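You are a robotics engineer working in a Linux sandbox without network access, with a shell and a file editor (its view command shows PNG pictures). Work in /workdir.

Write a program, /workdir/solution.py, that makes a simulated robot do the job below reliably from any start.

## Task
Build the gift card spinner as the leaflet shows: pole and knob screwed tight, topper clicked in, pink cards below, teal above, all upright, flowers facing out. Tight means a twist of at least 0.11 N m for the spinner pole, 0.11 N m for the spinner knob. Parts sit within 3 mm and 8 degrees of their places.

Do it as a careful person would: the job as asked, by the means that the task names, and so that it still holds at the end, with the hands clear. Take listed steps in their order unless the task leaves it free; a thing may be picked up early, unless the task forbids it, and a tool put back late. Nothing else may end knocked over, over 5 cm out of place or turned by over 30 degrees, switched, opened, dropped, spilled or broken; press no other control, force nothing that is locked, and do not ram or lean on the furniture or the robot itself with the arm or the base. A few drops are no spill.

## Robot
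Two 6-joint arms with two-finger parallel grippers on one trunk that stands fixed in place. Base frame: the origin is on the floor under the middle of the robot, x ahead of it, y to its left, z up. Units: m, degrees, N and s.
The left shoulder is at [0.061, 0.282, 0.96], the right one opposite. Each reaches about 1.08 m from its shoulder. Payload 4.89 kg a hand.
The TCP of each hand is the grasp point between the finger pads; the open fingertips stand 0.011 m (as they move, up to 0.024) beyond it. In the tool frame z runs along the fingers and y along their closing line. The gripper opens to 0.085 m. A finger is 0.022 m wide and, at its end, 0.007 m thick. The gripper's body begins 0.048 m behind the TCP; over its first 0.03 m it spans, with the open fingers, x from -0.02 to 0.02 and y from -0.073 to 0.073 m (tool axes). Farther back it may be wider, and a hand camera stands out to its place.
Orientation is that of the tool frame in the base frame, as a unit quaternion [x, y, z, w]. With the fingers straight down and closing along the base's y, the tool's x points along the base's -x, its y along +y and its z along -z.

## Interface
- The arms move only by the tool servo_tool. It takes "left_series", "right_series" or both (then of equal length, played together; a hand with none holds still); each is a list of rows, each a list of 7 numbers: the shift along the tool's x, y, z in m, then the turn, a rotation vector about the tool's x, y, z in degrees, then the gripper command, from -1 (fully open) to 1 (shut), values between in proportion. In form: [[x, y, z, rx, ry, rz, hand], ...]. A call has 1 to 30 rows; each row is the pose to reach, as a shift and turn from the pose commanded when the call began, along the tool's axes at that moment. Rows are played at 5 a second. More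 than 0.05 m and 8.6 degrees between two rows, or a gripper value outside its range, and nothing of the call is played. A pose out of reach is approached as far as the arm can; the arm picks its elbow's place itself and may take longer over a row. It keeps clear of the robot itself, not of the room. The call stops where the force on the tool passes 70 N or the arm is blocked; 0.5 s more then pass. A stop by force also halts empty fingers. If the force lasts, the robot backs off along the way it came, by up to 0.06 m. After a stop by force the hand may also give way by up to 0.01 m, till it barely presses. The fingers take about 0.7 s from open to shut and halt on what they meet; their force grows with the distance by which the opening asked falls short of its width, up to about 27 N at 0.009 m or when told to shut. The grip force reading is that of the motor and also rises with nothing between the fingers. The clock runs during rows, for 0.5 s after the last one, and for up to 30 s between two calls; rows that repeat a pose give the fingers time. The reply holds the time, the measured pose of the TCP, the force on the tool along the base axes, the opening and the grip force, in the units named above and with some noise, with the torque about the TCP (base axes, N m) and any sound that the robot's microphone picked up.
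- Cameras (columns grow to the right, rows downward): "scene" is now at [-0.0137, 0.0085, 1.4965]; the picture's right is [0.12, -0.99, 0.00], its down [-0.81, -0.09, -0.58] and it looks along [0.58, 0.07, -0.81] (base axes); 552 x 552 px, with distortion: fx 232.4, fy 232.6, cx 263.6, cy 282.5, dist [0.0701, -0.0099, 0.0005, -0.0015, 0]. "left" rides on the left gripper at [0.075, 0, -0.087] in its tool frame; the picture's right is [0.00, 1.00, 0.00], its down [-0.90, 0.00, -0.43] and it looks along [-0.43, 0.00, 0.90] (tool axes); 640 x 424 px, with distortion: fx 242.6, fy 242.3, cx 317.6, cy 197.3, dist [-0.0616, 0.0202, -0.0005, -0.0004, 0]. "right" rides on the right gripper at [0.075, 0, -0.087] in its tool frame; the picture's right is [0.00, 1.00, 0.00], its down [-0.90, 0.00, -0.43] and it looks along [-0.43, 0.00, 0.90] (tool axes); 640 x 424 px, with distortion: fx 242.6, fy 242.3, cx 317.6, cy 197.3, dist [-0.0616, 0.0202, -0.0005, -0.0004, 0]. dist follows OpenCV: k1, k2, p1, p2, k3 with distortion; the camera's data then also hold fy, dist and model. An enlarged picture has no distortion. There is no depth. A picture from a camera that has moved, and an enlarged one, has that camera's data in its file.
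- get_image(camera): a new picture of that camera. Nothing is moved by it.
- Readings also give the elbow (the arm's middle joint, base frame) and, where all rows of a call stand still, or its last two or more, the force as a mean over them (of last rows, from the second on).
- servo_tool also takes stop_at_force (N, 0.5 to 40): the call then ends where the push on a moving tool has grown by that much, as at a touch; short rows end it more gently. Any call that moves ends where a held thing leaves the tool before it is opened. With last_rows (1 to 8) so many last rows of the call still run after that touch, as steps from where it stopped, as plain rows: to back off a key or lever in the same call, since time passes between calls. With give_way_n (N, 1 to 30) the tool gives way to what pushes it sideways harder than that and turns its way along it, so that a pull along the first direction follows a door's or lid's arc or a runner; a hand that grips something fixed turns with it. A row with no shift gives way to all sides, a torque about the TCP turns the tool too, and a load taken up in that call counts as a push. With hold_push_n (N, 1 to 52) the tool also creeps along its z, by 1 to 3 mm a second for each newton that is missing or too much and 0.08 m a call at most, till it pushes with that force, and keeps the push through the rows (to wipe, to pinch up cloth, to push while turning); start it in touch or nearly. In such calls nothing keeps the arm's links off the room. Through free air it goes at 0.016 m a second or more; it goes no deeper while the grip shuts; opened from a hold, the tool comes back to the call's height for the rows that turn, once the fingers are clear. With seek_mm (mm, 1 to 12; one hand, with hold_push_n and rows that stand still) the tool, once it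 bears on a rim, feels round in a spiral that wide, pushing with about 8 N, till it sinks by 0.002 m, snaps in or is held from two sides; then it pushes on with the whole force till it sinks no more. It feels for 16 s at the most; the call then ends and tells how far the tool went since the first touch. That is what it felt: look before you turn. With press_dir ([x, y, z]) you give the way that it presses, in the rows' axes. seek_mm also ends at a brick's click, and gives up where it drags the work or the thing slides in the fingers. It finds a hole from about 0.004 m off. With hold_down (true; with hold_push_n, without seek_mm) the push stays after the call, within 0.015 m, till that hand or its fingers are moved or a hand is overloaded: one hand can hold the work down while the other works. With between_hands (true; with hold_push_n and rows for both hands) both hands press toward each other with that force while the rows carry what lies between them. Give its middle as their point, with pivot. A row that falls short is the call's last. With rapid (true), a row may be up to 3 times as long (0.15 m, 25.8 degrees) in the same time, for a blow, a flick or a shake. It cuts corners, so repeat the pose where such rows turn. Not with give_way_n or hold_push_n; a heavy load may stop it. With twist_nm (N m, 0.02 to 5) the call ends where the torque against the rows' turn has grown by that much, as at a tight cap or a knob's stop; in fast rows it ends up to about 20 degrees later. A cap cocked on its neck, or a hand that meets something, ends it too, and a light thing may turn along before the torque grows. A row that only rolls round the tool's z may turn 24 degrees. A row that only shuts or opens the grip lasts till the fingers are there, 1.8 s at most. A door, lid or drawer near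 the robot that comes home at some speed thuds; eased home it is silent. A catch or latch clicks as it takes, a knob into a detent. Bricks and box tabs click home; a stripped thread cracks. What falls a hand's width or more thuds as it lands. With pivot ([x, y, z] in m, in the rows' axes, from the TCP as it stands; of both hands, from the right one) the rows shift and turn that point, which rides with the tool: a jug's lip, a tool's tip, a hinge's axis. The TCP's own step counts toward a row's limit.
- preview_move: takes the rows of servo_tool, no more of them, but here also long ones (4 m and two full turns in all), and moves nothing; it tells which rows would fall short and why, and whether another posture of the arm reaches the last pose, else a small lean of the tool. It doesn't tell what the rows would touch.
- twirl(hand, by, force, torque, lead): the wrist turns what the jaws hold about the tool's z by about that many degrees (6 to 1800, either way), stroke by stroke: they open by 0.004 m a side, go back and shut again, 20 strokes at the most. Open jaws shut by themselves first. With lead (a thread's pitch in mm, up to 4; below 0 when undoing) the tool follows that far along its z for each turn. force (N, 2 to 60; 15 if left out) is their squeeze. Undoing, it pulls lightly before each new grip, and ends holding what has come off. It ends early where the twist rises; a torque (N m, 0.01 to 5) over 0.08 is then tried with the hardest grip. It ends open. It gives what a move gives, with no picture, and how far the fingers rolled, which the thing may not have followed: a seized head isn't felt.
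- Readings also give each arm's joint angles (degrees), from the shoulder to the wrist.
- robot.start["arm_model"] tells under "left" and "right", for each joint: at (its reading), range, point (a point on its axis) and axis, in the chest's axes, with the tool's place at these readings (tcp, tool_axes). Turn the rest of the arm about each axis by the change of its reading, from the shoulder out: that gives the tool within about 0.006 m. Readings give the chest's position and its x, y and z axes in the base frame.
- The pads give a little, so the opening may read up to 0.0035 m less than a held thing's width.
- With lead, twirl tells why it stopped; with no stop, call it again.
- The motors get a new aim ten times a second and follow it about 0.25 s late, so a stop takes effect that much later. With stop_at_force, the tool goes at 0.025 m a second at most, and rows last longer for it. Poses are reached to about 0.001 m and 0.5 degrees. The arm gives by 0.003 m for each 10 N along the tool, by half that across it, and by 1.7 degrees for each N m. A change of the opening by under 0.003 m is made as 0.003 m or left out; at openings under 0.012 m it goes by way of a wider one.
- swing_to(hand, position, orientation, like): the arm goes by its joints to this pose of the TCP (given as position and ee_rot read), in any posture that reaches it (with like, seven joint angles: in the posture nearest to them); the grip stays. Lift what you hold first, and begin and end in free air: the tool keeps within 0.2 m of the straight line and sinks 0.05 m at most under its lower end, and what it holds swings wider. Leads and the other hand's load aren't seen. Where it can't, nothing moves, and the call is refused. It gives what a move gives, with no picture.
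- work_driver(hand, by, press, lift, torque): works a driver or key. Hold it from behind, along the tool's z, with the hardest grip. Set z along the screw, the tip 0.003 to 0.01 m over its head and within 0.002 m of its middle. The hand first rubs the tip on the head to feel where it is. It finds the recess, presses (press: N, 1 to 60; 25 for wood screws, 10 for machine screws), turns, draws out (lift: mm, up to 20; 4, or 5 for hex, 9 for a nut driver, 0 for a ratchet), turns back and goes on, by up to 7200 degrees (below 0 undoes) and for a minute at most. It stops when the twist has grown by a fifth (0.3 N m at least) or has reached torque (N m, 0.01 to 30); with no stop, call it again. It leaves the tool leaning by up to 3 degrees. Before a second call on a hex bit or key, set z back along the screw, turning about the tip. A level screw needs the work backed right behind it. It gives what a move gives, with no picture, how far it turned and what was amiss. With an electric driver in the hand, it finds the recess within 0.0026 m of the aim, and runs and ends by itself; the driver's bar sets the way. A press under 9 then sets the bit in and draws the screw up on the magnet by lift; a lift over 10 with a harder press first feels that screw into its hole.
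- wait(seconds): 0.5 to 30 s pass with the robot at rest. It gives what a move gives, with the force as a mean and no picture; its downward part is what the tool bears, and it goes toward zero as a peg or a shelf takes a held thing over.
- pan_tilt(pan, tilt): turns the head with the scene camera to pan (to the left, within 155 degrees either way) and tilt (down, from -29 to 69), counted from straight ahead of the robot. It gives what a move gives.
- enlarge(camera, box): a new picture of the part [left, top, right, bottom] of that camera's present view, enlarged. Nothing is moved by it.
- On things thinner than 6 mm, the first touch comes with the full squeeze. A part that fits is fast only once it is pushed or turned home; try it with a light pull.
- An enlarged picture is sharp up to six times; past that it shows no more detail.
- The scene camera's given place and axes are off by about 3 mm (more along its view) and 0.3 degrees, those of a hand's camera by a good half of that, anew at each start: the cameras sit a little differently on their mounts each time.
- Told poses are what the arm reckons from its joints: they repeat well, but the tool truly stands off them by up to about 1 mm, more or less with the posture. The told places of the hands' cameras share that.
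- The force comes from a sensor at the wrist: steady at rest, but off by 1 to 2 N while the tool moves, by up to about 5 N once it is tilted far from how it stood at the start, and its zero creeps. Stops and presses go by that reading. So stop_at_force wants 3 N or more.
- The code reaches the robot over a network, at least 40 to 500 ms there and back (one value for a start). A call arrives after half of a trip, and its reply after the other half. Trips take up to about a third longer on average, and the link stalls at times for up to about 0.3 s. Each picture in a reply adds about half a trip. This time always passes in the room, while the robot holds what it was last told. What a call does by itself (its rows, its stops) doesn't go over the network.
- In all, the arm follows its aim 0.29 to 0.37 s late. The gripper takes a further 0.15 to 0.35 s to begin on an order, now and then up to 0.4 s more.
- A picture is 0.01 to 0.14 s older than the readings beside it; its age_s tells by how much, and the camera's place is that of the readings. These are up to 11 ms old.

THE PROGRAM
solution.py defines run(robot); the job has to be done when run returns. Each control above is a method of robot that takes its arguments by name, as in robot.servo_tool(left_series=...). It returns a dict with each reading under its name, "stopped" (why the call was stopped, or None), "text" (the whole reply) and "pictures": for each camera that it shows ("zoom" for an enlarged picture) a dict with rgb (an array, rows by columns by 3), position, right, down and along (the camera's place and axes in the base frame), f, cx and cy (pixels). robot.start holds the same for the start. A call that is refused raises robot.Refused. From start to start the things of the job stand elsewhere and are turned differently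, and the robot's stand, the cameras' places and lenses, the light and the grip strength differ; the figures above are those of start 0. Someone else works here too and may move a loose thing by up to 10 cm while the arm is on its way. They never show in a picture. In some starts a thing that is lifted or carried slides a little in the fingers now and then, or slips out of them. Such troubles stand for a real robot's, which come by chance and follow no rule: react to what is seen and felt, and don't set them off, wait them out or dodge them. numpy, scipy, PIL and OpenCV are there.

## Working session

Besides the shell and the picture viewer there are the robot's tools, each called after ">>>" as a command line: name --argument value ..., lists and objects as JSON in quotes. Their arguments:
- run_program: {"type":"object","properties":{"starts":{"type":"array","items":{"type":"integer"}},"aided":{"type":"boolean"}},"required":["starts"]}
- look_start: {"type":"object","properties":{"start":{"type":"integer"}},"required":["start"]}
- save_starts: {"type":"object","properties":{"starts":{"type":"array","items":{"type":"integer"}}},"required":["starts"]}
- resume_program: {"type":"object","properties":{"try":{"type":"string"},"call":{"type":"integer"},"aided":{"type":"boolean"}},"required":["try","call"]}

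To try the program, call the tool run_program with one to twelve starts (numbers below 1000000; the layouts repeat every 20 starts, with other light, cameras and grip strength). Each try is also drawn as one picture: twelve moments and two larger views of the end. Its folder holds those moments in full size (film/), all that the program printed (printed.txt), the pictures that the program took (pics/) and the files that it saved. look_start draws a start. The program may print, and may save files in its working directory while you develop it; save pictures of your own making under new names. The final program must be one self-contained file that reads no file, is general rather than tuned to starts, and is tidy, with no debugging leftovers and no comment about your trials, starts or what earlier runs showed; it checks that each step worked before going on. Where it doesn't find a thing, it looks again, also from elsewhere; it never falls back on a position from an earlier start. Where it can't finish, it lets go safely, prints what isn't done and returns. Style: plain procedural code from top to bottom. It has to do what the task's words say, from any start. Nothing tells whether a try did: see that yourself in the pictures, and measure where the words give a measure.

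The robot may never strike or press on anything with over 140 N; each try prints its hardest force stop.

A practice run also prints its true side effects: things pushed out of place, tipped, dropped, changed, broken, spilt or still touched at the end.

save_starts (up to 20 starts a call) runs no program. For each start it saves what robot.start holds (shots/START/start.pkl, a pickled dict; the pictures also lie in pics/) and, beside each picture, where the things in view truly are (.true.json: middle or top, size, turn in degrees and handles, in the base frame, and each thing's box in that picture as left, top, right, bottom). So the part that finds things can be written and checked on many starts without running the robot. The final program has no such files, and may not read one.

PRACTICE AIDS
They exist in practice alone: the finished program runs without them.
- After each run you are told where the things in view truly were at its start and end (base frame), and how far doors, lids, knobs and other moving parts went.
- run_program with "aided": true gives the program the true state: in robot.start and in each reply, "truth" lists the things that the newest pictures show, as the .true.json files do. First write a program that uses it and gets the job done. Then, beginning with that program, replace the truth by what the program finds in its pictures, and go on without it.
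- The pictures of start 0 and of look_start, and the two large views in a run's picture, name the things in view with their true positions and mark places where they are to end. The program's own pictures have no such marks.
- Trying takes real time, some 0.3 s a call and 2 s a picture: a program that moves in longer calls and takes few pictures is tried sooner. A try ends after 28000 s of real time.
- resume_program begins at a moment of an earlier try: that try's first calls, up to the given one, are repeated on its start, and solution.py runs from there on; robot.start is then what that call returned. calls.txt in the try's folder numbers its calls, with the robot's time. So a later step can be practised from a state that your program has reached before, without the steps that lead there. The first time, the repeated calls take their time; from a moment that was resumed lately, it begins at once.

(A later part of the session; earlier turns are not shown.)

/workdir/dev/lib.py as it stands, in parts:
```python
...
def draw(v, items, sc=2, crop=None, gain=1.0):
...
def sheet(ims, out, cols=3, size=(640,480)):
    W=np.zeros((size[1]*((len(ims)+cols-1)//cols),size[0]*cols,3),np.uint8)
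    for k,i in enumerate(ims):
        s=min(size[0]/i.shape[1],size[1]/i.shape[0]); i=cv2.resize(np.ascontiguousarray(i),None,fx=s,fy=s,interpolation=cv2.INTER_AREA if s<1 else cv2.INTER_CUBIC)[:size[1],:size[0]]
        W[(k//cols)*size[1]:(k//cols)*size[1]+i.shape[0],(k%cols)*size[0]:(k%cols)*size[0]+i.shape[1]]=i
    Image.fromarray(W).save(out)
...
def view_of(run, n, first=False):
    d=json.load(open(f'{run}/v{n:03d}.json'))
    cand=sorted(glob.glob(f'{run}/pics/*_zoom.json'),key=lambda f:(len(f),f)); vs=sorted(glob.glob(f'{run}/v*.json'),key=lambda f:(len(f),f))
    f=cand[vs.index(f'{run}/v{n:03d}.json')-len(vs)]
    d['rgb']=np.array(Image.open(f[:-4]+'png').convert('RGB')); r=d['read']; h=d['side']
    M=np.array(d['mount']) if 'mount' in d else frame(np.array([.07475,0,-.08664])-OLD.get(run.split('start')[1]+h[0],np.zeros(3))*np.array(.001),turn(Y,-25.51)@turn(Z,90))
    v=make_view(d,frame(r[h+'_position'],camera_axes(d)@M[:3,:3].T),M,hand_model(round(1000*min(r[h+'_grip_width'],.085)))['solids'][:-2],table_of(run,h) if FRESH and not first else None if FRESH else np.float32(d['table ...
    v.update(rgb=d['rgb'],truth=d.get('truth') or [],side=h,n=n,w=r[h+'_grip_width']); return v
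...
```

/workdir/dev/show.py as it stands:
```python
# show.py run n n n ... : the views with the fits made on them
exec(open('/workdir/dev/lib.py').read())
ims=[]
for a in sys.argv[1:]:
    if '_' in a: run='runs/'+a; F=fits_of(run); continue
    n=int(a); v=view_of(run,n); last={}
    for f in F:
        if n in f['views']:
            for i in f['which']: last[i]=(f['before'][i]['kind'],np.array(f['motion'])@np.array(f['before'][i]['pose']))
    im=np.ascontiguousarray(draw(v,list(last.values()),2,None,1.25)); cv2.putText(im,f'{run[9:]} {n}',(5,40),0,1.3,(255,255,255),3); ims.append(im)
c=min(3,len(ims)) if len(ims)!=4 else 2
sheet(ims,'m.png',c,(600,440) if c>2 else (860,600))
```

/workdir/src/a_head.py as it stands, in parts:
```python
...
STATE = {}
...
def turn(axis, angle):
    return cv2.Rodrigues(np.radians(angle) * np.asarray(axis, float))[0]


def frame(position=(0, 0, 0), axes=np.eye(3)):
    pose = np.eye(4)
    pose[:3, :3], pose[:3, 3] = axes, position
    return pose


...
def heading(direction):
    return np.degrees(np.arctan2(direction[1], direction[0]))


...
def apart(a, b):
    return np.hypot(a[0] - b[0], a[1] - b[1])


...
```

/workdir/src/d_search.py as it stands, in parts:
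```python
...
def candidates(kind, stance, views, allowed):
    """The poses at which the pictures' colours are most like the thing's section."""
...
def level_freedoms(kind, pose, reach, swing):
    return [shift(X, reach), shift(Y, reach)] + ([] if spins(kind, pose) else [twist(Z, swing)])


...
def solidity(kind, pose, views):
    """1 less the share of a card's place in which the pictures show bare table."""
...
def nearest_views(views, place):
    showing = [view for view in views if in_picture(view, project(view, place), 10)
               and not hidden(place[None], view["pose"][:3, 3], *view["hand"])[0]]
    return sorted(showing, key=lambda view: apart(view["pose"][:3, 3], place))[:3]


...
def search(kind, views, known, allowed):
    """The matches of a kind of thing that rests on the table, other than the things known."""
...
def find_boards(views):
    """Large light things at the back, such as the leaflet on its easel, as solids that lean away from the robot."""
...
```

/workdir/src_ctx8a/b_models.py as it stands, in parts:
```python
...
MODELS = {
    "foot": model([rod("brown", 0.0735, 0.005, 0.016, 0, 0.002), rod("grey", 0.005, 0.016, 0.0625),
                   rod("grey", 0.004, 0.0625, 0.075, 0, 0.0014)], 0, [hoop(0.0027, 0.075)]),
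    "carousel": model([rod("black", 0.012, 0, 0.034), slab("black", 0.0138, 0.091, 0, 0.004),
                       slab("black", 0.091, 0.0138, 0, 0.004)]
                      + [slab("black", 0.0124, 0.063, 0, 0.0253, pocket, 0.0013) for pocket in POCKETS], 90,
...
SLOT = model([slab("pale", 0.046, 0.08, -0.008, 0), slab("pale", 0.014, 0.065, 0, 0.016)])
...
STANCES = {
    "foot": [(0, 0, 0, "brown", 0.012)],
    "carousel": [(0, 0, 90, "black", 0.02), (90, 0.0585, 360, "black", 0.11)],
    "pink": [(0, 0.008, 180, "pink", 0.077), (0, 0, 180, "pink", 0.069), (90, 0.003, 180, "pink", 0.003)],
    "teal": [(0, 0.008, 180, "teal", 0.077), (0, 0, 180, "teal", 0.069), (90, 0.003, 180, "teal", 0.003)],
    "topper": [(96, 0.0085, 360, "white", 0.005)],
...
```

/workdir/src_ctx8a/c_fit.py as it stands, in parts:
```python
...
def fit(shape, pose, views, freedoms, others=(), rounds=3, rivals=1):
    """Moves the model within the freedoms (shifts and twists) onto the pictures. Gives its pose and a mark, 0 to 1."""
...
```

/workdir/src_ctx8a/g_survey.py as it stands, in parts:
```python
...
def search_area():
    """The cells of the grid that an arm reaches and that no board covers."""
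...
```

>>> run_program --starts '[71,77,80,82,84,95,86,99]' --aided true

```text
start 71: the program ran to its end; ended at 1469 s after 491 calls; force stops 0; side effects: none; picture: runs/020_start71/film.png
truly, at the start (base frame, m): spinner foot middle [0.782, 0.077, 0.777], turned -89.0 degrees; bearing ring middle [0.92, 0.379, 0.746], turned -31.0 degrees; card carousel middle [0.712, 0.241, 0.757], turned -94.0 degrees; gift card pack middle [0.637, 0.382, 0.786], turned -65.0 degrees; gift card pack middle [0.72, 0.421, 0.786], turned -65.0 degrees; gift card pack middle [0.855, -0.292, 0.786], turned -115.0 degrees; gift card pack middle [0.897, -0.311, 0.786], turned -115.0 degrees; card carousel middle [0.776, -0.113, 0.757], turned 177.0 degrees; gift card pack middle [0.679, 0.402, 0.786], turned -65.0 degrees; gift card pack middle [0.762, 0.44, 0.786], turned -65.0 degrees; gift card pack middle [0.813, -0.273, 0.786], turned -115.0 degrees; gift card pack middle [0.939, -0.33, 0.786], turned -115.0 degrees; spinner pole middle [0.917, 0.026, 0.803], turned -67.0 degrees; spinner knob middle [0.97, 0.47, 0.754], turned -131.0 degrees; price topper middle [0.855, 0.213, 0.746], turned -159.0 degrees; sign block middle [0.88, -0.155, 0.751], turned -90.0 degrees
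truly, at the end (base frame, m): spinner foot middle [0.72, 0.035, 0.777], turned -97.0 degrees; bearing ring middle [0.72, 0.035, 0.762], turned -68.0 degrees; card carousel middle [0.72, 0.035, 0.785], turned -157.0 degrees; gift card pack middle [0.767, 0.056, 0.81], turned 113.0 degrees; gift card pack middle [0.7, 0.082, 0.81], turned -157.0 degrees; gift card pack middle [0.74, -0.013, 0.81], turned 23.0 degrees; gift card pack middle [0.673, 0.014, 0.81], turned -67.0 degrees; card carousel middle [0.72, 0.035, 0.9], turned 106.0 degrees; gift card pack middle [0.77, 0.049, 0.925], turned 106.0 degrees; gift card pack middle [0.706, 0.085, 0.925], turned -164.0 degrees; gift card pack middle [0.734, -0.015, 0.925], turned 16.0 degrees; gift card pack middle [0.669, 0.021, 0.925], turned -74.0 degrees; spinner pole middle [0.72, 0.035, 0.866], turned -75.0 degrees; spinner knob middle [0.72, 0.035, 0.936], turned 147.0 degrees; price topper middle [0.72, 0.035, 0.968], turned 104.0 degrees; slotted card holder middle [0.7, 0.411, 0.752], turned -65.0 degrees
Setback: the right hand was stopped: stopped in row 12 (right hand): the held thing left the tool; the commanded pose is now the measured one
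Setback: the left hand was stopped: stopped in row 8 (left hand): the held thing left the tool; the commanded pose is now the measured one
The spinner is built.

start 77: the program ran to its end; ended at 1009 s after 415 calls; force stops 0; side effects: none; picture: runs/020_start77/film.png
truly, at the start (base frame, m): spinner foot middle [0.767, 0.015, 0.777], turned -15.0 degrees; bearing ring middle [0.746, -0.153, 0.746], turned -138.0 degrees; card carousel middle [0.571, 0.178, 0.757], turned 4.0 degrees; gift card pack middle [0.687, 0.334, 0.786], turned -85.0 degrees; gift card pack middle [0.778, 0.342, 0.786], turned -85.0 degrees; gift card pack middle [0.603, -0.359, 0.786], turned -89.0 degrees; gift card pack middle [0.649, -0.358, 0.786], turned -89.0 degrees; card carousel middle [0.591, -0.105, 0.757], turned -176.0 degrees; gift card pack middle [0.733, 0.338, 0.786], turned -85.0 degrees; gift card pack middle [0.824, 0.346, 0.786], turned -85.0 degrees; gift card pack middle [0.557, -0.36, 0.786], turned -89.0 degrees; gift card pack middle [0.695, -0.358, 0.786], turned -89.0 degrees; spinner pole middle [0.65, -0.239, 0.803], turned -53.0 degrees; spinner knob middle [0.59, 0.348, 0.754], turned 68.0 degrees; price topper middle [0.565, -0.455, 0.746], turned -90.0 degrees; slotted card holder middle [0.756, 0.34, 0.752], turned -85.0 degrees
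truly, at the end (base frame, m): spinner foot middle [0.737, -0.003, 0.777], turned -15.0 degrees; bearing ring middle [0.737, -0.003, 0.762], turned -108.0 degrees; card carousel middle [0.571, 0.178, 0.757], turned 4.0 degrees; gift card pack middle [0.687, 0.334, 0.786], turned -85.0 degrees; gift card pack middle [0.778, 0.342, 0.786], turned -85.0 degrees; gift card pack middle [0.603, -0.359, 0.786], turned -89.0 degrees; gift card pack middle [0.649, -0.358, 0.786], turned -89.0 degrees; card carousel middle [0.737, -0.003, 0.785], turned -150.0 degrees; gift card pack middle [0.733, 0.338, 0.786], turned -85.0 degrees; gift card pack middle [0.824, 0.346, 0.786], turned -85.0 degrees; gift card pack middle [0.557, -0.36, 0.786], turned -89.0 degrees; gift card pack middle [0.695, -0.358, 0.786], turned -89.0 degrees; spinner pole middle [0.737, -0.003, 0.871], turned -23.0 degrees; spinner knob middle [0.59, 0.348, 0.754], turned 68.0 degrees; price topper middle [0.565, -0.455, 0.746], turned -90.0 degrees; display stands sign middle [1.08, -0.47, 0.776], turned -106.0 degrees
Setback: the pole is not seen on the spinner
Setback: the pole is not where it was
Setback: the pole is not where it was
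Setback: the pole is not where it was
Setback: the pole is not seen on the spinner
Setback: the pole is not where it was
Setback: the pole is not where it was
EXC RuntimeError: dev: too many troubles

start 80: the program ran to its end; ended at 1133 s after 391 calls; force stops 0; side effects: none; picture: runs/020_start80/film.png
truly, at the start (base frame, m): spinner foot middle [0.876, 0.076, 0.777], turned -104.0 degrees; bearing ring middle [0.597, 0.159, 0.746], turned -2.0 degrees; card carousel middle [0.733, 0.273, 0.757], turned -75.0 degrees; gift card pack middle [0.652, 0.414, 0.786], turned -88.0 degrees; gift card pack middle [0.744, 0.418, 0.786], turned -88.0 degrees; gift card pack middle [0.745, -0.321, 0.786], turned -70.0 degrees; gift card pack middle [0.789, -0.305, 0.786], turned -70.0 degrees; card carousel middle [0.726, -0.115, 0.757], turned 60.0 degrees; gift card pack middle [0.698, 0.416, 0.786], turned -88.0 degrees; gift card pack middle [0.79, 0.42, 0.786], turned -88.0 degrees; gift card pack middle [0.702, -0.337, 0.786], turned -70.0 degrees; gift card pack middle [0.832, -0.289, 0.786], turned -70.0 degrees; spinner pole middle [0.844, -0.097, 0.803], turned -129.0 degrees; spinner knob middle [0.714, 0.157, 0.754], turned -74.0 degrees; price topper middle [0.974, -0.074, 0.746], turned 99.0 degrees; slotted card holder middle [0.721, 0.417, 0.752], turned -88.0 degrees
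truly, at the end (base frame, m): spinner foot middle [0.692, 0.033, 0.777], turned -104.0 degrees; bearing ring middle [0.692, 0.033, 0.762], turned -32.0 degrees; card carousel middle [0.692, 0.033, 0.785], turned -150.0 degrees; gift card pack middle [0.738, 0.058, 0.81], turned 120.0 degrees; gift card pack middle [0.667, 0.078, 0.81], turned -150.0 degrees; gift card pack middle [0.719, -0.012, 0.81], turned 30.0 degrees; gift card pack middle [0.648, 0.008, 0.81], turned -60.0 degrees; card carousel middle [0.692, 0.033, 0.9], turned 28.0 degrees; gift card pack middle [0.737, 0.058, 0.925], turned 118.0 degrees; gift card pack middle [0.668, 0.079, 0.925], turned -152.0 degrees; gift card pack middle [0.646, 0.009, 0.925], turned -62.0 degrees; gift card pack middle [0.716, -0.013, 0.925], turned 27.0 degrees; spinner pole middle [0.692, 0.033, 0.866], turned -98.0 degrees; spinner knob middle [0.692, 0.033, 0.936], turned 120.0 degrees; price topper middle [0.692, 0.033, 0.968], turned 116.0 degrees
The spinner is built.

start 82: the program ran to its end; ended at 1108 s after 406 calls; force stops 0; side effects: none; picture: runs/020_start82/film.png
truly, at the start (base frame, m): spinner foot middle [0.764, 0.031, 0.777], turned -168.0 degrees; bearing ring middle [0.872, 0.158, 0.746], turned 128.0 degrees; card carousel middle [0.686, 0.221, 0.757], turned -56.0 degrees; gift card pack middle [0.749, 0.365, 0.786], turned -57.0 degrees; gift card pack middle [0.826, 0.415, 0.786], turned -57.0 degrees; gift card pack middle [0.723, -0.277, 0.786], turned -112.0 degrees; gift card pack middle [0.765, -0.294, 0.786], turned -112.0 degrees; card carousel middle [0.725, -0.141, 0.757], turned 179.0 degrees; gift card pack middle [0.788, 0.39, 0.786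], turned -57.0 degrees; gift card pack middle [0.865, 0.44, 0.786], turned -57.0 degrees; gift card pack middle [0.68, -0.26, 0.786], turned -112.0 degrees; gift card pack middle [0.808, -0.311, 0.786], turned -112.0 degrees; spinner pole middle [0.838, -0.089, 0.803], turned -86.0 degrees; spinner knob middle [0.918, 0.098, 0.754], turned -153.0 degrees; price topper middle [0.922, -0.099, 0.746], turned 74.0 degrees; slotted card holder middle [0.744, -0.285, 0.752], turned -112.0 degrees
truly, at the end (base frame, m): spinner foot middle [0.73, 0.014, 0.777], turned -170.0 degrees; bearing ring middle [0.73, 0.014, 0.762], turned 156.0 degrees; card carousel middle [0.73, 0.014, 0.785], turned -150.0 degrees; gift card pack middle [0.775, 0.041, 0.81], turned 120.0 degrees; gift card pack middle [0.705, 0.059, 0.81], turned -150.0 degrees; gift card pack middle [0.686, -0.012, 0.81], turned -60.0 degrees; gift card pack middle [0.756, -0.03, 0.81], turned 30.0 degrees; card carousel middle [0.729, 0.015, 0.9], turned -151.0 degrees; gift card pack middle [0.775, 0.041, 0.925], turned 119.0 degrees; gift card pack middle [0.704, 0.06, 0.925], turned -151.0 degrees; gift card pack middle [0.684, -0.01, 0.925], turned -61.0 degrees; gift card pack middle [0.754, -0.031, 0.925], turned 29.0 degrees; spinner pole middle [0.73, 0.014, 0.866], turned -58.0 degrees; spinner knob middle [0.73, 0.014, 0.936], turned 134.0 degrees; price topper middle [0.73, 0.014, 0.968], turned 118.0 degrees
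The spinner is built.

start 84: the program ran to its end; ended at 1137 s after 427 calls; force stops 0; side effects: none; picture: runs/020_start84/film.png
truly, at the start (base frame, m): spinner foot middle [0.785, -0.083, 0.777], turned -90.0 degrees; bearing ring middle [0.903, -0.05, 0.746], turned 156.0 degrees; card carousel middle [0.705, 0.096, 0.757], turned 3.0 degrees; gift card pack middle [0.699, 0.23, 0.786], turned -72.0 degrees; gift card pack middle [0.786, 0.258, 0.786], turned -72.0 degrees; gift card pack middle [0.849, -0.442, 0.786], turned -87.0 degrees; gift card pack middle [0.895, -0.44, 0.786], turned -87.0 degrees; card carousel middle [0.686, -0.261, 0.757], turned 107.0 degrees; gift card pack middle [0.743, 0.244, 0.786], turned -72.0 degrees; gift card pack middle [0.83, 0.273, 0.786], turned -72.0 degrees; gift card pack middle [0.803, -0.445, 0.786], turned -87.0 degrees; gift card pack middle [0.941, -0.437, 0.786], turned -87.0 degrees; spinner pole middle [0.84, -0.202, 0.803], turned -89.0 degrees; spinner knob middle [0.94, 0.231, 0.754], turned 2.0 degrees; price topper middle [0.919, -0.124, 0.746], turned -87.0 degrees; slotted card holder middle [0.764, 0.251, 0.752], turned -72.0 degrees
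truly, at the end (base frame, m): spinner foot middle [0.702, -0.056, 0.777], turned -91.0 degrees; card carousel middle [0.702, -0.056, 0.9], turned -62.0 degrees; gift card pack middle [0.747, -0.029, 0.81], turned 119.0 degrees; gift card pack middle [0.677, -0.01, 0.81], turned -151.0 degrees; gift card pack middle [0.656, -0.081, 0.81], turned -60.0 degrees; gift card pack middle [0.728, -0.1, 0.81], turned 29.0 degrees; card carousel middle [0.702, -0.055, 0.785], turned 119.0 degrees; gift card pack middle [0.749, -0.032, 0.925], turned 117.0 degrees; gift card pack middle [0.679, -0.009, 0.925], turned -152.0 degrees; gift card pack middle [0.727, -0.102, 0.925], turned 28.0 degrees; gift card pack middle [0.656, -0.08, 0.925], turned -62.0 degrees; spinner pole middle [0.702, -0.056, 0.866], turned -59.0 degrees; spinner knob middle [0.702, -0.056, 0.936], turned -71.0 degrees; price topper middle [0.702, -0.056, 0.968], turned 118.0 degrees
The spinner is built.

start 95: the program ran to its end; ended at 1121 s after 399 calls; force stops 0; side effects: none; picture: runs/020_start95/film.png
truly, at the start (base frame, m): spinner foot middle [0.758, -0.071, 0.777], turned 86.0 degrees; bearing ring middle [0.553, -0.034, 0.746], turned -138.0 degrees; card carousel middle [0.674, 0.117, 0.757], turned -90.0 degrees; gift card pack middle [0.656, 0.243, 0.786], turned -72.0 degrees; gift card pack middle [0.743, 0.272, 0.786], turned -72.0 degrees; gift card pack middle [0.699, -0.445, 0.786], turned -93.0 degrees; gift card pack middle [0.744, -0.447, 0.786], turned -93.0 degrees; card carousel middle [0.575, -0.195, 0.757], turned -57.0 degrees; gift card pack middle [0.699, 0.257, 0.786], turned -72.0 degrees; gift card pack middle [0.787, 0.286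, 0.786], turned -72.0 degrees; gift card pack middle [0.653, -0.442, 0.786], turned -93.0 degrees; gift card pack middle [0.79, -0.449, 0.786], turned -93.0 degrees; spinner pole middle [0.797, -0.237, 0.803], turned -83.0 degrees; spinner knob middle [0.635, -0.026, 0.754], turned 139.0 degrees; price topper middle [0.646, -0.324, 0.746], turned -87.0 degrees; sign block middle [0.78, -0.305, 0.751], turned -90.0 degrees
truly, at the end (base frame, m): spinner foot middle [0.719, -0.031, 0.777], turned 85.0 degrees; bearing ring middle [0.718, -0.03, 0.762], turned -138.0 degrees; card carousel middle [0.719, -0.03, 0.9], turned -59.0 degrees; gift card pack middle [0.763, -0.003, 0.81], turned 121.0 degrees; gift card pack middle [0.692, 0.014, 0.81], turned -149.0 degrees; gift card pack middle [0.674, -0.056, 0.81], turned -59.0 degrees; gift card pack middle [0.745, -0.075, 0.81], turned 31.0 degrees; card carousel middle [0.719, -0.03, 0.785], turned -59.0 degrees; gift card pack middle [0.763, -0.003, 0.925], turned 121.0 degrees; gift card pack middle [0.693, 0.015, 0.925], turned -149.0 degrees; gift card pack middle [0.674, -0.057, 0.925], turned -59.0 degrees; gift card pack middle [0.746, -0.074, 0.925], turned 31.0 degrees; spinner pole middle [0.719, -0.031, 0.866], turned -52.0 degrees; spinner knob middle [0.719, -0.031, 0.936], turned -152.0 degrees; price topper middle [0.719, -0.031, 0.968], turned 29.0 degrees
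The spinner is built.

start 86: the program ran to its end; ended at 1447 s after 516 calls; force stops 0; side effects: none; picture: runs/020_start86/film.png
truly, at the start (base frame, m): spinner foot middle [0.812, 0.162, 0.777], turned -65.0 degrees; bearing ring middle [0.6, 0.1, 0.746], turned -69.0 degrees; card carousel middle [0.609, 0.245, 0.757], turned -11.0 degrees; gift card pack middle [0.718, 0.382, 0.786], turned -84.0 degrees; gift card pack middle [0.81, 0.392, 0.786], turned -84.0 degrees; gift card pack middle [0.672, -0.29, 0.786], turned -51.0 degrees; gift card pack middle [0.708, -0.261, 0.786], turned -51.0 degrees; card carousel middle [0.644, -0.021, 0.757], turned 0.0 degrees; gift card pack middle [0.764, 0.387, 0.786], turned -84.0 degrees; gift card pack middle [0.856, 0.397, 0.786], turned -84.0 degrees; gift card pack middle [0.636, -0.319, 0.786], turned -51.0 degrees; gift card pack middle [0.743, -0.232, 0.786], turned -51.0 degrees; spinner pole middle [0.827, -0.025, 0.803], turned -119.0 degrees; spinner knob middle [0.639, 0.491, 0.754], turned -157.0 degrees; price topper middle [0.901, -0.09, 0.746], turned 161.0 degrees; slotted card holder middle [0.69, -0.276, 0.752], turned -51.0 degrees
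truly, at the end (base frame, m): spinner foot middle [0.711, 0.044, 0.777], turned -94.0 degrees; bearing ring middle [0.711, 0.044, 0.762], turned -98.0 degrees; card carousel middle [0.711, 0.044, 0.785], turned 0.0 degrees; gift card pack middle [0.71, 0.096, 0.81], turned -179.0 degrees; gift card pack middle [0.762, 0.044, 0.81], turned 90.0 degrees; gift card pack middle [0.659, 0.043, 0.81], turned -89.0 degrees; gift card pack middle [0.711, -0.008, 0.81], turned 0.0 degrees; card carousel middle [0.711, 0.044, 0.9], turned 95.0 degrees; gift card pack middle [0.705, 0.095, 0.925], turned -174.0 degrees; gift card pack middle [0.714, -0.009, 0.925], turned 5.0 degrees; gift card pack middle [0.659, 0.039, 0.925], turned -85.0 degrees; gift card pack middle [0.762, 0.049, 0.925], turned 95.0 degrees; spinner pole middle [0.711, 0.044, 0.867], turned -114.0 degrees; spinner knob middle [0.711, 0.044, 0.936], turned 161.0 degrees; price topper middle [0.711, 0.044, 0.968], turned 92.0 degrees
Setback: the spinner is not where it was
Setback: the teal is not where it was
The spinner is built.

start 99: the program ran to its end; ended at 1370 s after 454 calls; force stops 0; side effects: none; picture: runs/020_start99/film.png
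truly, at the start (base frame, m): spinner foot middle [0.74, 0.07, 0.777], turned -90.0 degrees; bearing ring middle [0.79, 0.264, 0.746], turned 151.0 degrees; card carousel middle [0.636, 0.27, 0.757], turned 100.0 degrees; gift card pack middle [0.601, 0.404, 0.786], turned -73.0 degrees; gift card pack middle [0.688, 0.431, 0.786], turned -73.0 degrees; gift card pack middle [0.636, -0.269, 0.786], turned -97.0 degrees; gift card pack middle [0.682, -0.274, 0.786], turned -97.0 degrees; card carousel middle [0.63, -0.107, 0.757], turned 156.0 degrees; gift card pack middle [0.645, 0.418, 0.786], turned -73.0 degrees; gift card pack middle [0.732, 0.445, 0.786], turned -73.0 degrees; gift card pack middle [0.59, -0.264, 0.786], turned -97.0 degrees; gift card pack middle [0.727, -0.28, 0.786], turned -97.0 degrees; spinner pole middle [0.85, 0.022, 0.803], turned -105.0 degrees; spinner knob middle [0.875, 0.176, 0.754], turned 1.0 degrees; price topper middle [0.606, 0.03, 0.746], turned 101.0 degrees; slotted card holder middle [0.659, -0.272, 0.752], turned -97.0 degrees
truly, at the end (base frame, m): spinner foot middle [0.711, 0.042, 0.777], turned -90.0 degrees; bearing ring middle [0.711, 0.042, 0.762], turned 121.0 degrees; card carousel middle [0.711, 0.042, 0.785], turned 31.0 degrees; gift card pack middle [0.756, 0.068, 0.81], turned 121.0 degrees; gift card pack middle [0.684, 0.086, 0.81], turned -149.0 degrees; gift card pack middle [0.667, 0.016, 0.81], turned -59.0 degrees; gift card pack middle [0.738, -0.002, 0.81], turned 31.0 degrees; card carousel middle [0.711, 0.042, 0.9], turned 122.0 degrees; gift card pack middle [0.754, 0.071, 0.925], turned 122.0 degrees; gift card pack middle [0.684, 0.087, 0.925], turned -148.0 degrees; gift card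 pack middle [0.667, 0.015, 0.925], turned -58.0 degrees; gift card pack middle [0.739, -0.001, 0.925], turned 32.0 degrees; spinner pole middle [0.711, 0.042, 0.867], turned -102.0 degrees; spinner knob middle [0.711, 0.042, 0.936], turned 36.0 degrees; price topper middle [0.711, 0.042, 0.968], turned 31.0 degrees; slotted card holder middle [0.667, 0.424, 0.752], turned -73.0 degrees
Setback: the left hand was stopped: stopped in row 12 (left hand): the held thing left the tool; the commanded pose is now the measured one
The spinner is built.
```

```bash
cd /workdir && export OMP_NUM_THREADS=1 OPENBLAS_NUM_THREADS=1 && grep -n "pole\|TROUBLE" runs/020_start77/log.txt | grep -v "search pole\|STRAY" | cut -c1-190 | sed -n 1,60p; grep -B8 -A3 TROUBLE runs/020_start86/log.txt | cut -c1-200
```

```text
68:[92 205s] CARRY pole loose right (0.6486 -0.2412 0.8259 y0.0 p0.0) -> SPINNER (0.7374 -0.0038 0.8889 y30.0 p0.0) cost 1.6
69:[95 211s]   fit loose pole v95 (0.6497 -0.2396 0.7400 x0.0 t0.0/0) d [1.1 1.6 0.0] 0.0deg mark 0.47 true[0.3 0.6 -0.5] t0
71:[99 220s]   fit loose pole v99 (0.6502 -0.2392 0.7400 x0.0 t0.0/0) d [0.5 0.3 0.0] 0.0deg mark 0.54 true[-0.2 0.2 -0.5] t0
73:[103 227s]   fit held pole v103 (0.7367 -0.0032 0.8283 x30.1 t0.4/-95) d [0.2 0.1 -0.0] 0.2deg mark 0.57 true[-0.7 0.6 0.2] t1
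74:[103 227s]   fit held pole v103 (0.7366 -0.0034 0.8286 x30.1 t0.2/-125) d [0.4 -0.0 -0.3] 0.0deg mark 0.57 true[-0.5 0.6 -0.1] t1
75:[103 227s]   fit held pole v103 (0.7365 -0.0033 0.8286 x30.1 t0.4/-94) d [0.0 0.1 -0.0] 0.2deg mark 0.58 true[-0.5 0.7 -0.1] t1
76:[103 227s]   fit held pole v103 (0.7364 -0.0035 0.8157 x30.1 t0.2/-125) d [0.6 -0.0 -2.4] 0.0deg mark 0.38 true[-0.2 0.8 12.8] t1
77:[103 227s]   fit held pole v103 (0.7362 -0.0033 0.8157 x30.1 t0.4/-91) d [0.0 0.3 -0.0] 0.3deg mark 0.37 true[-0.2 0.8 12.8] t1
78:[103 227s]   fit held pole v103 (0.7366 -0.0034 0.8283 x30.1 t0.1/-39) d [0.3 -0.0 0.0] 0.3deg mark 0.58 true[-0.7 0.5 0.2] t1
79:[103 227s]   fit held pole v103 (0.7366 -0.0033 0.8283 x30.1 t0.3/-53) d [-0.0 0.1 -0.0] 0.2deg mark 0.58 true[-0.8 0.6 0.2] t1
88:[110 237s]   fit loose pole v110 (0.7372 -0.0048 0.8027 x30.0 t0.0/0) d [0.0 0.0 -0.3] 0.0deg mark 0.24 true[-0.2 1.8 4.8] t0
89:[110 237s]   fit loose pole v110 (0.7372 -0.0048 0.8104 x30.0 t0.0/0) d [0.0 0.0 -0.6] 0.0deg mark 0.32 true[-0.2 1.8 -2.9] t0
90:[110 237s] TROUBLE next_step the pole is not seen on the spinner
106:[139 293s]   in place pole [('(0.7370 -0.0047 0.8052 x0.0 t0.0/0)', np.float64(0.33))]
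110:[149 326s] CARRY pole loose right (1.0368 -0.5279 0.8243 y0.0 p30.0) -> table (0.6601 -0.2190 0.8243 y0.0 p30.0) cost 5.5
111:[154 349s]   fit loose pole v154 (1.0471 -0.5320 0.7400 x0.0 t0.0/0) d [4.4 -4.1 0.0] 0.0deg mark 0.21 true[-310.1 529.0 67.5] t0
112:[154 349s] TROUBLE next_step the pole is not where it was
128:[183 406s]   in place pole [('(0.7379 -0.0059 0.8055 x0.0 t0.0/0)', np.float64(0.25))]
132:[193 440s] CARRY pole loose right (0.5599 -0.3182 0.8259 y60.0 p0.0) -> SPINNER (0.7379 -0.0059 0.8889 y30.0 p0.0) cost 3.8
133:[198 462s]   fit loose pole v198 (0.5590 -0.3261 0.7400 x0.0 t0.0/0) d [-0.9 -7.9 0.0] 0.0deg mark 0.17! true[178.0 323.1 67.5] t0
134:[198 462s] TROUBLE next_step the pole is not where it was
150:[227 516s]   in place pole [('(0.7363 -0.0047 0.8064 x0.0 t0.0/0)', np.float64(0.3))]
154:[237 548s] CARRY pole loose right (0.5431 -0.3344 0.8259 y-30.0 p0.0) -> SPINNER (0.7363 -0.0047 0.8889 y30.0 p0.0) cost 3.5
155:[241 568s]   fit loose pole v241 (0.5424 -0.3332 0.7400 x0.0 t0.0/0) d [-0.7 1.1 0.0] 0.0deg mark 0.25 true[194.6 330.2 67.5] t0
156:[241 568s] TROUBLE next_step the pole is not where it was
172:[270 620s]   in place pole [('(0.7367 -0.0047 0.8055 x0.0 t0.0/0)', np.float64(0.33))]
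179:[286 675s]   fit loose pole v286 (0.7372 -0.0048 0.8010 x0.0 t0.0/0) d [0.0 0.0 -2.0] 0.0deg mark 0.25 true[-0.2 1.8 6.5] t0
180:[286 675s]   fit loose pole v286 (0.7372 -0.0048 0.8106 x0.0 t0.0/0) d [0.0 0.0 -0.4] 0.0deg mark 0.33 true[-0.2 1.8 -3.1] t0
181:[286 675s] TROUBLE next_step the pole is not seen on the spinner
197:[315 733s]   in place pole [('(0.7382 -0.0060 0.8025 x0.0 t0.0/0)', np.float64(0.15))]
201:[325 767s] CARRY pole loose right (0.6199 -0.3844 0.8259 y0.0 p0.0) -> SPINNER (0.7382 -0.0060 0.8889 y30.0 p0.0) cost 5.0
202:[329 788s]   fit loose pole v329 (0.6245 -0.3888 0.7400 x0.0 t0.0/0) d [4.6 -4.4 0.0] 0.0deg mark 0.27 true[112.5 385.8 67.5] t0
203:[329 788s] TROUBLE next_step the pole is not where it was
219:[358 842s]   in place pole [('(0.7363 -0.0046 0.8066 x0.0 t0.0/0)', np.float64(0.19))]
223:[368 874s] CARRY pole loose left (0.6333 0.7346 0.7668 y5.8 p40.0) -> table (0.7218 0.1916 0.8216 y-120.0 p-50.0) cost 7.6
224:[372 895s]   fit loose pole v372 (0.7019 0.7509 0.7525 x-170.3 t90.0/-170) d [-12.6 8.1 0.0] 3.9deg mark 0.24 true[97.7 -743.3 118.5] t0
225:[372 895s] TROUBLE next_step the pole is not where it was
241:[400 946s]   in place pole [('(0.7367 -0.0046 0.8052 x0.0 t0.0/0)', np.float64(0.22))]
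245:[410 980s] CARRY pole loose right (1.0764 -0.4106 0.8231 y0.0 p40.0) -> table (0.6584 -0.2190 0.8231 y0.0 p40.0) cost 7.1
246:[415 1009s]   fit loose pole v415 (1.0753 -0.4069 0.7400 x0.0 t0.0/0) d [-8.8 3.7 0.0] 0.0deg mark 0.21 true[-338.3 403.9 67.5] t0
247:[415 1009s] TROUBLE next_step the pole is not where it was
270:<run_path>.Trouble: the pole is not where it was
290:    if _LOG['troubles'] > MOST_TROUBLES: raise RuntimeError('dev: too many troubles')
[79 197s]   fit held ring v79 (0.7115 0.0425 0.8271 x0.0 t0.2/114) d [-0.4 0.0 0.2] 0.0deg mark 0.59 true[-0.5 1.5 -0.1] t0
[79 197s]   fit held ring v79 (0.7116 0.0425 0.8271 x0.0 t1.1/67) d [0.0 0.1 -0.0] 1.0deg mark 0.59 true[-0.6 1.4 -0.1] t0
[79 197s]   fit held ring v79 (0.7116 0.0425 0.8270 x0.0 t0.2/114) d [-0.4 -0.0 -14.7] 0.0deg mark 0.59 true[-0.6 1.5 -0.0] t0
[79 197s]   fit held ring v79 (0.7116 0.0425 0.8270 x0.0 t1.1/67) d [0.0 0.0 -0.0] 1.0deg mark 0.59 true[-0.6 1.4 -0.0] t0
[79 197s]   fit held ring v79 (0.7114 0.0426 0.8273 x0.0 t0.8/-23) d [-0.2 0.0 -0.0] 0.9deg mark 0.58 true[-0.4 1.5 -0.3] t0
[79 197s]   fit held ring v79 (0.7114 0.0426 0.8273 x0.0 t1.1/15) d [-0.0 0.1 -0.0] 0.7deg mark 0.59 true[-0.5 1.3 -0.3] t0
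[80 197s]   fit built foot v80 (0.7137 0.0494 0.7400 x-30.0 t0.0/0) d [2.7 7.4 0.0] 0.0deg mark 0.12! true[84.3 35.6 -3.0] t0
[80 197s]   fit built foot v80 (0.7130 0.0421 0.7400 x-30.0 t0.0/0) d [2.0 0.1 0.0] 0.0deg mark 0.12! true[85.0 42.9 -3.0] t0
[80 197s] TROUBLE next_step the spinner is not where it was
[106 250s]   search foot v84-106 [([0.797, 0.084, 0.78], 0.62, '3'), ([0.878, -0.152, 0.78], 0.2, '250')]
[106 250s]   fit loose foot v93 (0.7979 0.0836 0.7400 x-30.0 t0.0/0) d [0.8 -0.1 0.0] 0.0deg mark 0.62 true[0.1 1.4 -3.0] t0
[106 250s]   fit loose foot v93 (0.7977 0.0836 0.7400 x-30.0 t0.0/0) d [-0.2 0.0 0.0] 0.0deg mark 0.55! true[0.3 1.4 -3.0] t0
--
[403 1174s] CARRY teal loose right (0.7366 -0.2333 0.8135 y39.2 p0.0) -> SPINNER (0.7619 0.0459 0.9605 y-175.7 p0.0) cost 3.6
[407 1184s]   fit loose teal v407 (0.7429 -0.2316 0.7400 x-144.5 t0.0/0) d [6.3 1.7 0.0] 3.8deg mark 0.32 true[0.3 -0.3 7.9] t0
[407 1184s]   way round True - False
[407 1184s]   fit loose teal v407 (0.7497 -0.2221 0.7400 x39.3 t0.0/0) d [6.8 9.5 0.0] 3.8deg mark 0.58 true[-6.8 -10.0 7.9] t0
[407 1184s] CARRY teal loose right (0.7497 -0.2221 0.8135 y-140.7 p0.0) -> SPINNER (0.7619 0.0459 0.9605 y-175.7 p0.0) cost 4.2
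[411 1195s]   fit loose teal v411 (0.7647 -0.2090 0.7400 x39.2 t0.0/0) d [15.1 13.2 0.0] 0.1deg mark 0.26 true[-21.9 -23.1 7.9] t0
[411 1195s]   way round True - False
[411 1195s]   fit loose teal v411 (0.7720 -0.2179 0.7400 x-141.0 t0.0/0) d [7.2 -8.9 0.0] 0.2deg mark 0.26! true[-28.8 -14.0 7.9] t0
[411 1195s] TROUBLE next_step the teal is not where it was
[441 1260s]   search foot v419-441 [([0.71, 0.042, 0.78], 0.41, '4'), ([0.882, -0.144, 0.78], 0.18, '254')]
[441 1260s]   fit built carousel+3 v428 (0.7099 0.0419 0.8830 x94.2 t0.0/0) d [-0.0 0.0 0.0] 0.1deg mark 0.42 true[1.1 2.1 0.0] t0
[441 1260s]   fit built carousel+4 v428 (0.7099 0.0419 0.7680 x90.3 t0.0/0) d [0.0 0.0 0.0] 0.2deg mark 0.36 true[1.1 2.1 0.0] t0
```

```bash
cd /workdir && export OMP_NUM_THREADS=1 OPENBLAS_NUM_THREADS=1 && grep -n "teal" runs/020_start86/log.txt | sed -n 1,12p | cut -c1-200; grep -n "search pole\|STRAY" runs/020_start77/log.txt | cut -c1-250; python3 dev/show.py 020_start77 109 110 286 020_start86 407 411 020_start71 $(grep "fit loose pole" runs/020_start71/log.txt | grep " 0.80[0-9]* x" | head -1 | sed 's/.* v\([0-9]*\) .*/\1/')
```

```text
6:[36 75s]   search teal v14-36 [([0.856, 0.395, 0.786], 0.72, '2'), ([0.764, 0.386, 0.786], 0.65, '1'), ([0.636, -0.319, 0.786], 0.62, '0')]
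64:[106 250s]   fit loose teal v91 (0.8553 0.3952 0.7480 x-174.0 t0.0/0) d [-0.2 0.2 0.0] 0.4deg mark 0.69! true[0.9 1.8 -0.1] t0
65:[106 250s]   fit loose teal v88 (0.7640 0.3859 0.7480 x-173.8 t0.0/0) d [-0.2 0.0 0.0] 0.3deg mark 0.72! true[0.1 1.1 -0.1] t0
66:[106 250s]   fit loose teal v101 (0.6365 -0.3193 0.7480 x-141.3 t0.0/0) d [0.5 0.1 0.0] 0.5deg mark 0.71! true[-0.3 0.4 -0.1] t0
67:[106 250s]   fit loose teal v106 (0.7474 -0.2339 0.7400 x39.2 t0.0/0) d [2.2 -1.7 0.0] 0.6deg mark 0.51! true[-4.5 1.8 7.9] t0
332:[336 1022s] CARRY teal loose left (0.7643 0.3859 0.8215 y5.9 p0.0) -> SPINNER (0.7071 0.0941 0.9605 y-86.1 p0.0) cost 1.5
333:[340 1032s]   fit loose teal v340 (0.7644 0.3864 0.7480 x-174.1 t0.0/0) d [0.1 0.5 0.0] 0.0deg mark 0.68 true[-0.2 0.7 -0.1] t0
336:[343 1038s]   fit loose teal v343 (0.7641 0.3863 0.7480 x-174.1 t0.0/0) d [-0.3 -0.0 0.0] 0.0deg mark 0.68 true[0.1 0.7 -0.1] t0
338:[348 1050s]   fit held teal v348 (0.7065 0.0941 0.9194 x93.8 t0.7/-157) d [-0.1 0.6 -0.0] 0.5deg mark 0.72 true[-0.0 0.9 0.4] t1
339:[348 1050s]   fit held teal v348 (0.7059 0.0937 0.9189 x93.7 t0.3/-119) d [-0.4 -0.0 0.5] 0.3deg mark 0.69 true[0.2 1.2 0.9] t1
340:[348 1050s]   fit held teal v348 (0.7065 0.0938 0.9189 x93.8 t0.6/-154) d [0.0 0.6 0.0] 0.4deg mark 0.72 true[-0.1 1.2 0.9] t1
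341:[348 1050s]   fit held teal v348 (0.7064 0.0851 0.9088 x93.4 t0.3/-119) d [-9.0 0.0 -4.4] 0.5deg mark 0.36 true[-0.3 9.9 11.1] t1
9:[36 67s]   search pole v14-36 [([0.649, -0.241, 0.804], 0.47, '3'), ([0.619, -0.077, 0.804], 0.32, '165')]
107:[139 293s]   search pole v117-139 [([1.043, -0.528, 0.804], 0.34, '611'), ([0.628, -0.394, 0.804], 0.29, '412')]
108:[149 326s]   STRAY pole [143, 145, 147, 149] [0.747 0.006 0.944] [([0.727, -0.042, 0.873], 65, 0.33), ([0.727, -0.033, 0.885], 85, 0.32)] true {((0.737, -0.003, 0.871), 0)}
109:[149 326s]   search pole v117-149 [([1.043, -0.528, 0.804], 0.34, '611'), ([1.084, -0.41, 0.804], 0.29, '540')]
129:[183 406s]   search pole v161-183 [([0.548, 0.176, 0.804], 0.3, '269'), ([0.579, 0.252, 0.804], 0.3, '307')]
130:[193 440s]   STRAY pole [187, 189, 191, 193] [0.486 0.078 0.896] [([0.487, 0.058, 0.925], 50, 0.22), ([0.466, 0.079, 0.941], 140, 0.21)] true set()
131:[193 440s]   search pole v161-193 [([0.56, -0.318, 0.804], 0.29, '368'), ([0.54, -0.348, 0.804], 0.28, '404')]
151:[227 516s]   search pole v205-227 [([0.543, -0.334, 0.804], 0.31, '390'), ([0.631, -0.389, 0.804], 0.3, '406')]
152:[237 548s]   STRAY pole [231, 233, 235, 237] [ 0.846 -0.174  0.96 ] [([0.82, -0.2, 0.889], 66, 0.23), ([0.834, -0.143, 0.922], 119, 0.22)] true set()
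153:[237 548s]   search pole v205-237 [([0.543, -0.334, 0.804], 0.31, '390'), ([0.631, -0.389, 0.804], 0.3, '406')]
173:[270 620s]   search pole v248-270 [([0.546, -0.38, 0.804], 0.28, '428'), ([0.585, -0.392, 0.804], 0.27, '423')]
174:[280 653s]   STRAY pole [274, 276, 278, 280] [ 0.846 -0.21   0.912] [([0.849, -0.165, 0.908], 108, 0.26), ([0.846, -0.229, 0.872], 97, 0.26)] true set()
175:[280 653s]   search pole v248-280 [([0.618, -0.394, 0.804], 0.29, '414'), ([0.546, -0.38, 0.804], 0.28, '428')]
198:[315 733s]   search pole v293-315 [([0.634, -0.395, 0.804], 0.29, '411'), ([0.589, 0.256, 0.804], 0.28, '306')]
199:[325 767s]   STRAY pole [319, 321, 323, 325] [0.486 0.06  0.88 ] [([0.454, 0.089, 0.948], 143, 0.23), ([0.434, 0.038, 0.897], 76, 0.22)] true set()
200:[325 767s]   search pole v293-325 [([0.62, -0.384, 0.804], 0.29, '405'), ([0.745, 0.3, 0.804], 0.28, '311')]
220:[358 842s]   search pole v336-358 [([0.721, 0.365, 0.804], 0.3, '374'), ([0.596, -0.389, 0.804], 0.29, '417')]
221:[368 874s]   STRAY pole [362, 364, 366, 368] [ 0.846 -0.174  0.968] [([0.838, -0.167, 0.908], 73, 0.18), ([0.804, -0.165, 0.962], 82, 0.0)] true set()
222:[368 874s]   search pole v336-368 [([0.721, 0.365, 0.804], 0.3, '374'), ([0.767, 0.368, 0.804], 0.29, '378')]
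242:[400 946s]   search pole v378-400 [([1.084, -0.411, 0.804], 0.3, '540'), ([0.539, -0.393, 0.804], 0.29, '443')]
243:[410 980s]   STRAY pole [404, 406, 408, 410] [0.873 0.069 0.888] [([0.892, 0.072, 0.85], 33, 0.23), ([0.888, 0.071, 0.856], 32, 0.21)] true set()
244:[410 980s]   search pole v378-410 [([1.084, -0.411, 0.804], 0.3, '540'), ([0.539, -0.393, 0.804], 0.29, '443')]
```

View /workdir/m.png

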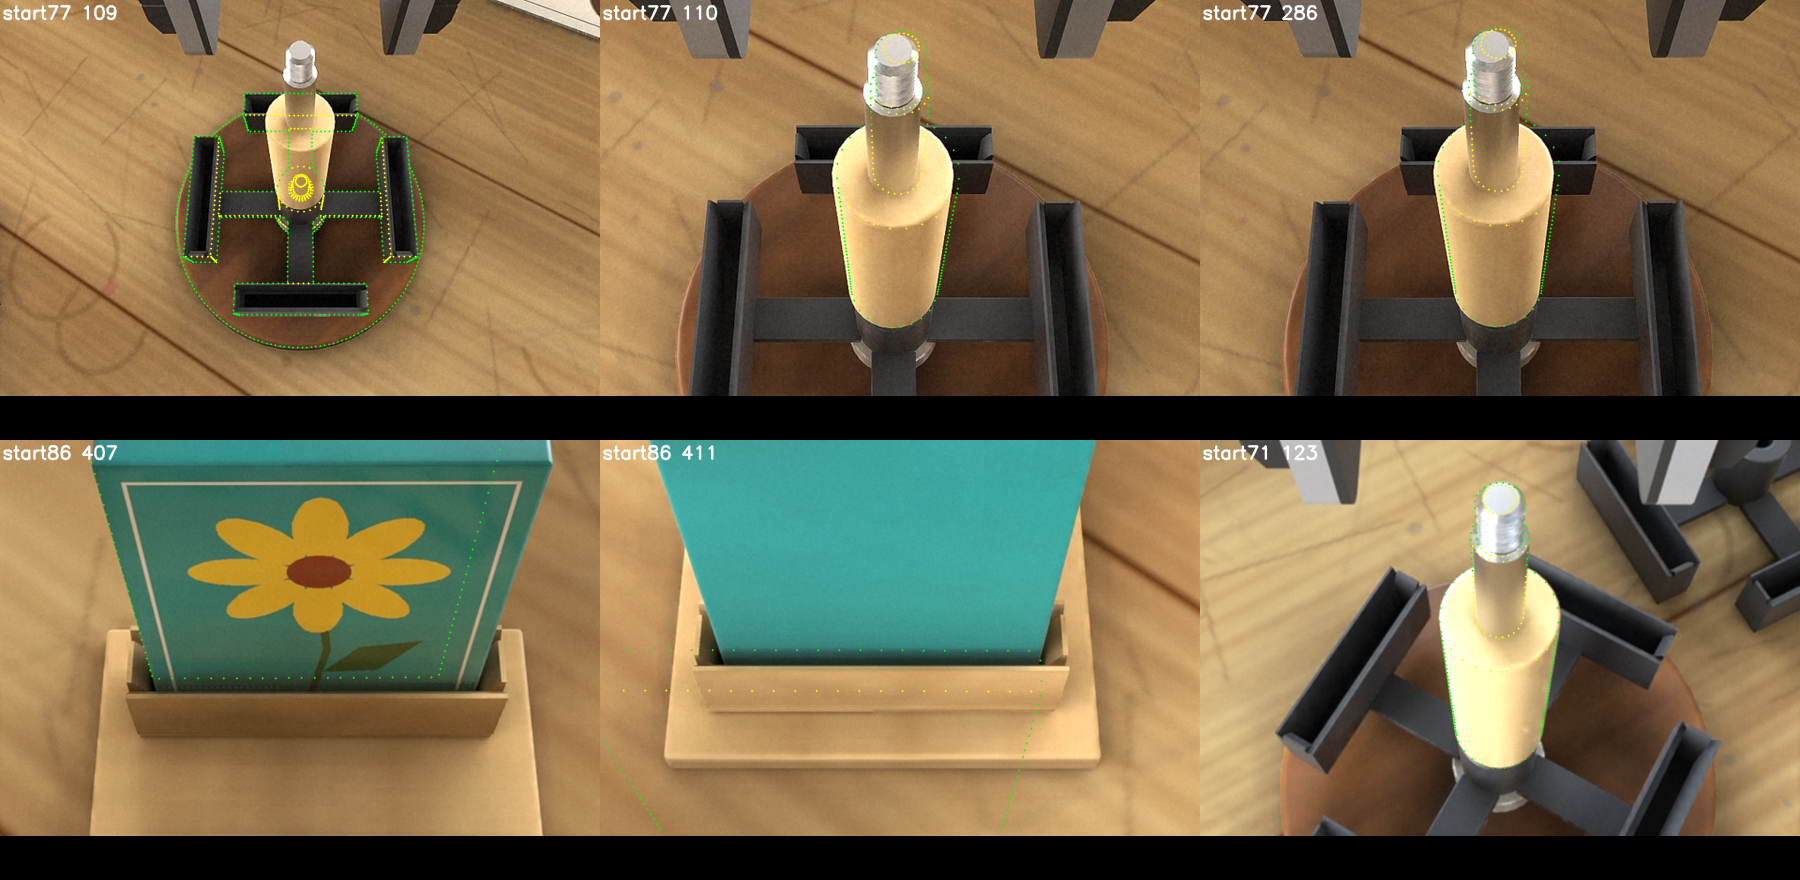

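```bash
cd /workdir && export OMP_NUM_THREADS=1 OPENBLAS_NUM_THREADS=1 && python3 - <<'E'
exec(open('/workdir/dev/lib.py').read())
run='runs/020_start86'
views=[view_of(run,n) for n in [int(f[-8:-5]) for f in sorted(glob.glob(f'{run}/v???.json'))] if 14<=n<=36]
STATE.update(things=[],slots=[],refuted=[],table=None); STATE['boards']=find_boards(views); area=search_area()
place=np.array([.743,-.232,.786])
for s in STANCES['teal']: print(s,[tuple(np.round(p[:2,3],3))+(round(heading(p[:3,0])),) for p in candidates('teal',s,views,area) if apart(p[:3,3],place)<.04])
m=[x for x in search('teal',views,[],area) if apart(x['pose'][:3,3],place)<.04]
near=nearest_views(views,place)
for x in m: print(x['pose'][:3,3],heading(x['pose'][:3,0]),x['mark'],solidity('teal',x['pose'],near))
T=frame([.743,-.232,.748],turn(Z,39)); print([v['n'] for v in near],fit(MODELS['teal'],T,near,level_freedoms('teal',T,.003,3),[(SLOT['solids'],T)]),solidity('teal',T,near))
sheet([np.ascontiguousarray(draw(v,[('teal',T)],3,150,1.1)) for v in near],'m.png',3,(520,440))
E
```

```text
(0, 0.008, 180, 'teal', 0.077) [(np.float64(0.744), np.float64(-0.231), 40)]
(0, 0, 180, 'teal', 0.069) [(np.float64(0.744), np.float64(-0.228), 40)]
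(90, 0.003, 180, 'teal', 0.003) []
[ 0.7445 -0.2324  0.748 ] 39.7077596971179 0.45701703 0.68237686
[ 0.7452 -0.2322  0.74  ] 38.5784831618881 0.4815508 0.9813744
[36, 31, 34] (array([[ 0.7697, -0.6384,  0.    ,  0.7446],
       [ 0.6384,  0.7697,  0.    , -0.2325],
       [ 0.    ,  0.    ,  1.    ,  0.748 ],
       [ 0.    ,  0.    ,  0.    ,  1.    ]]), 0.685620577831398) 0.6264647
```

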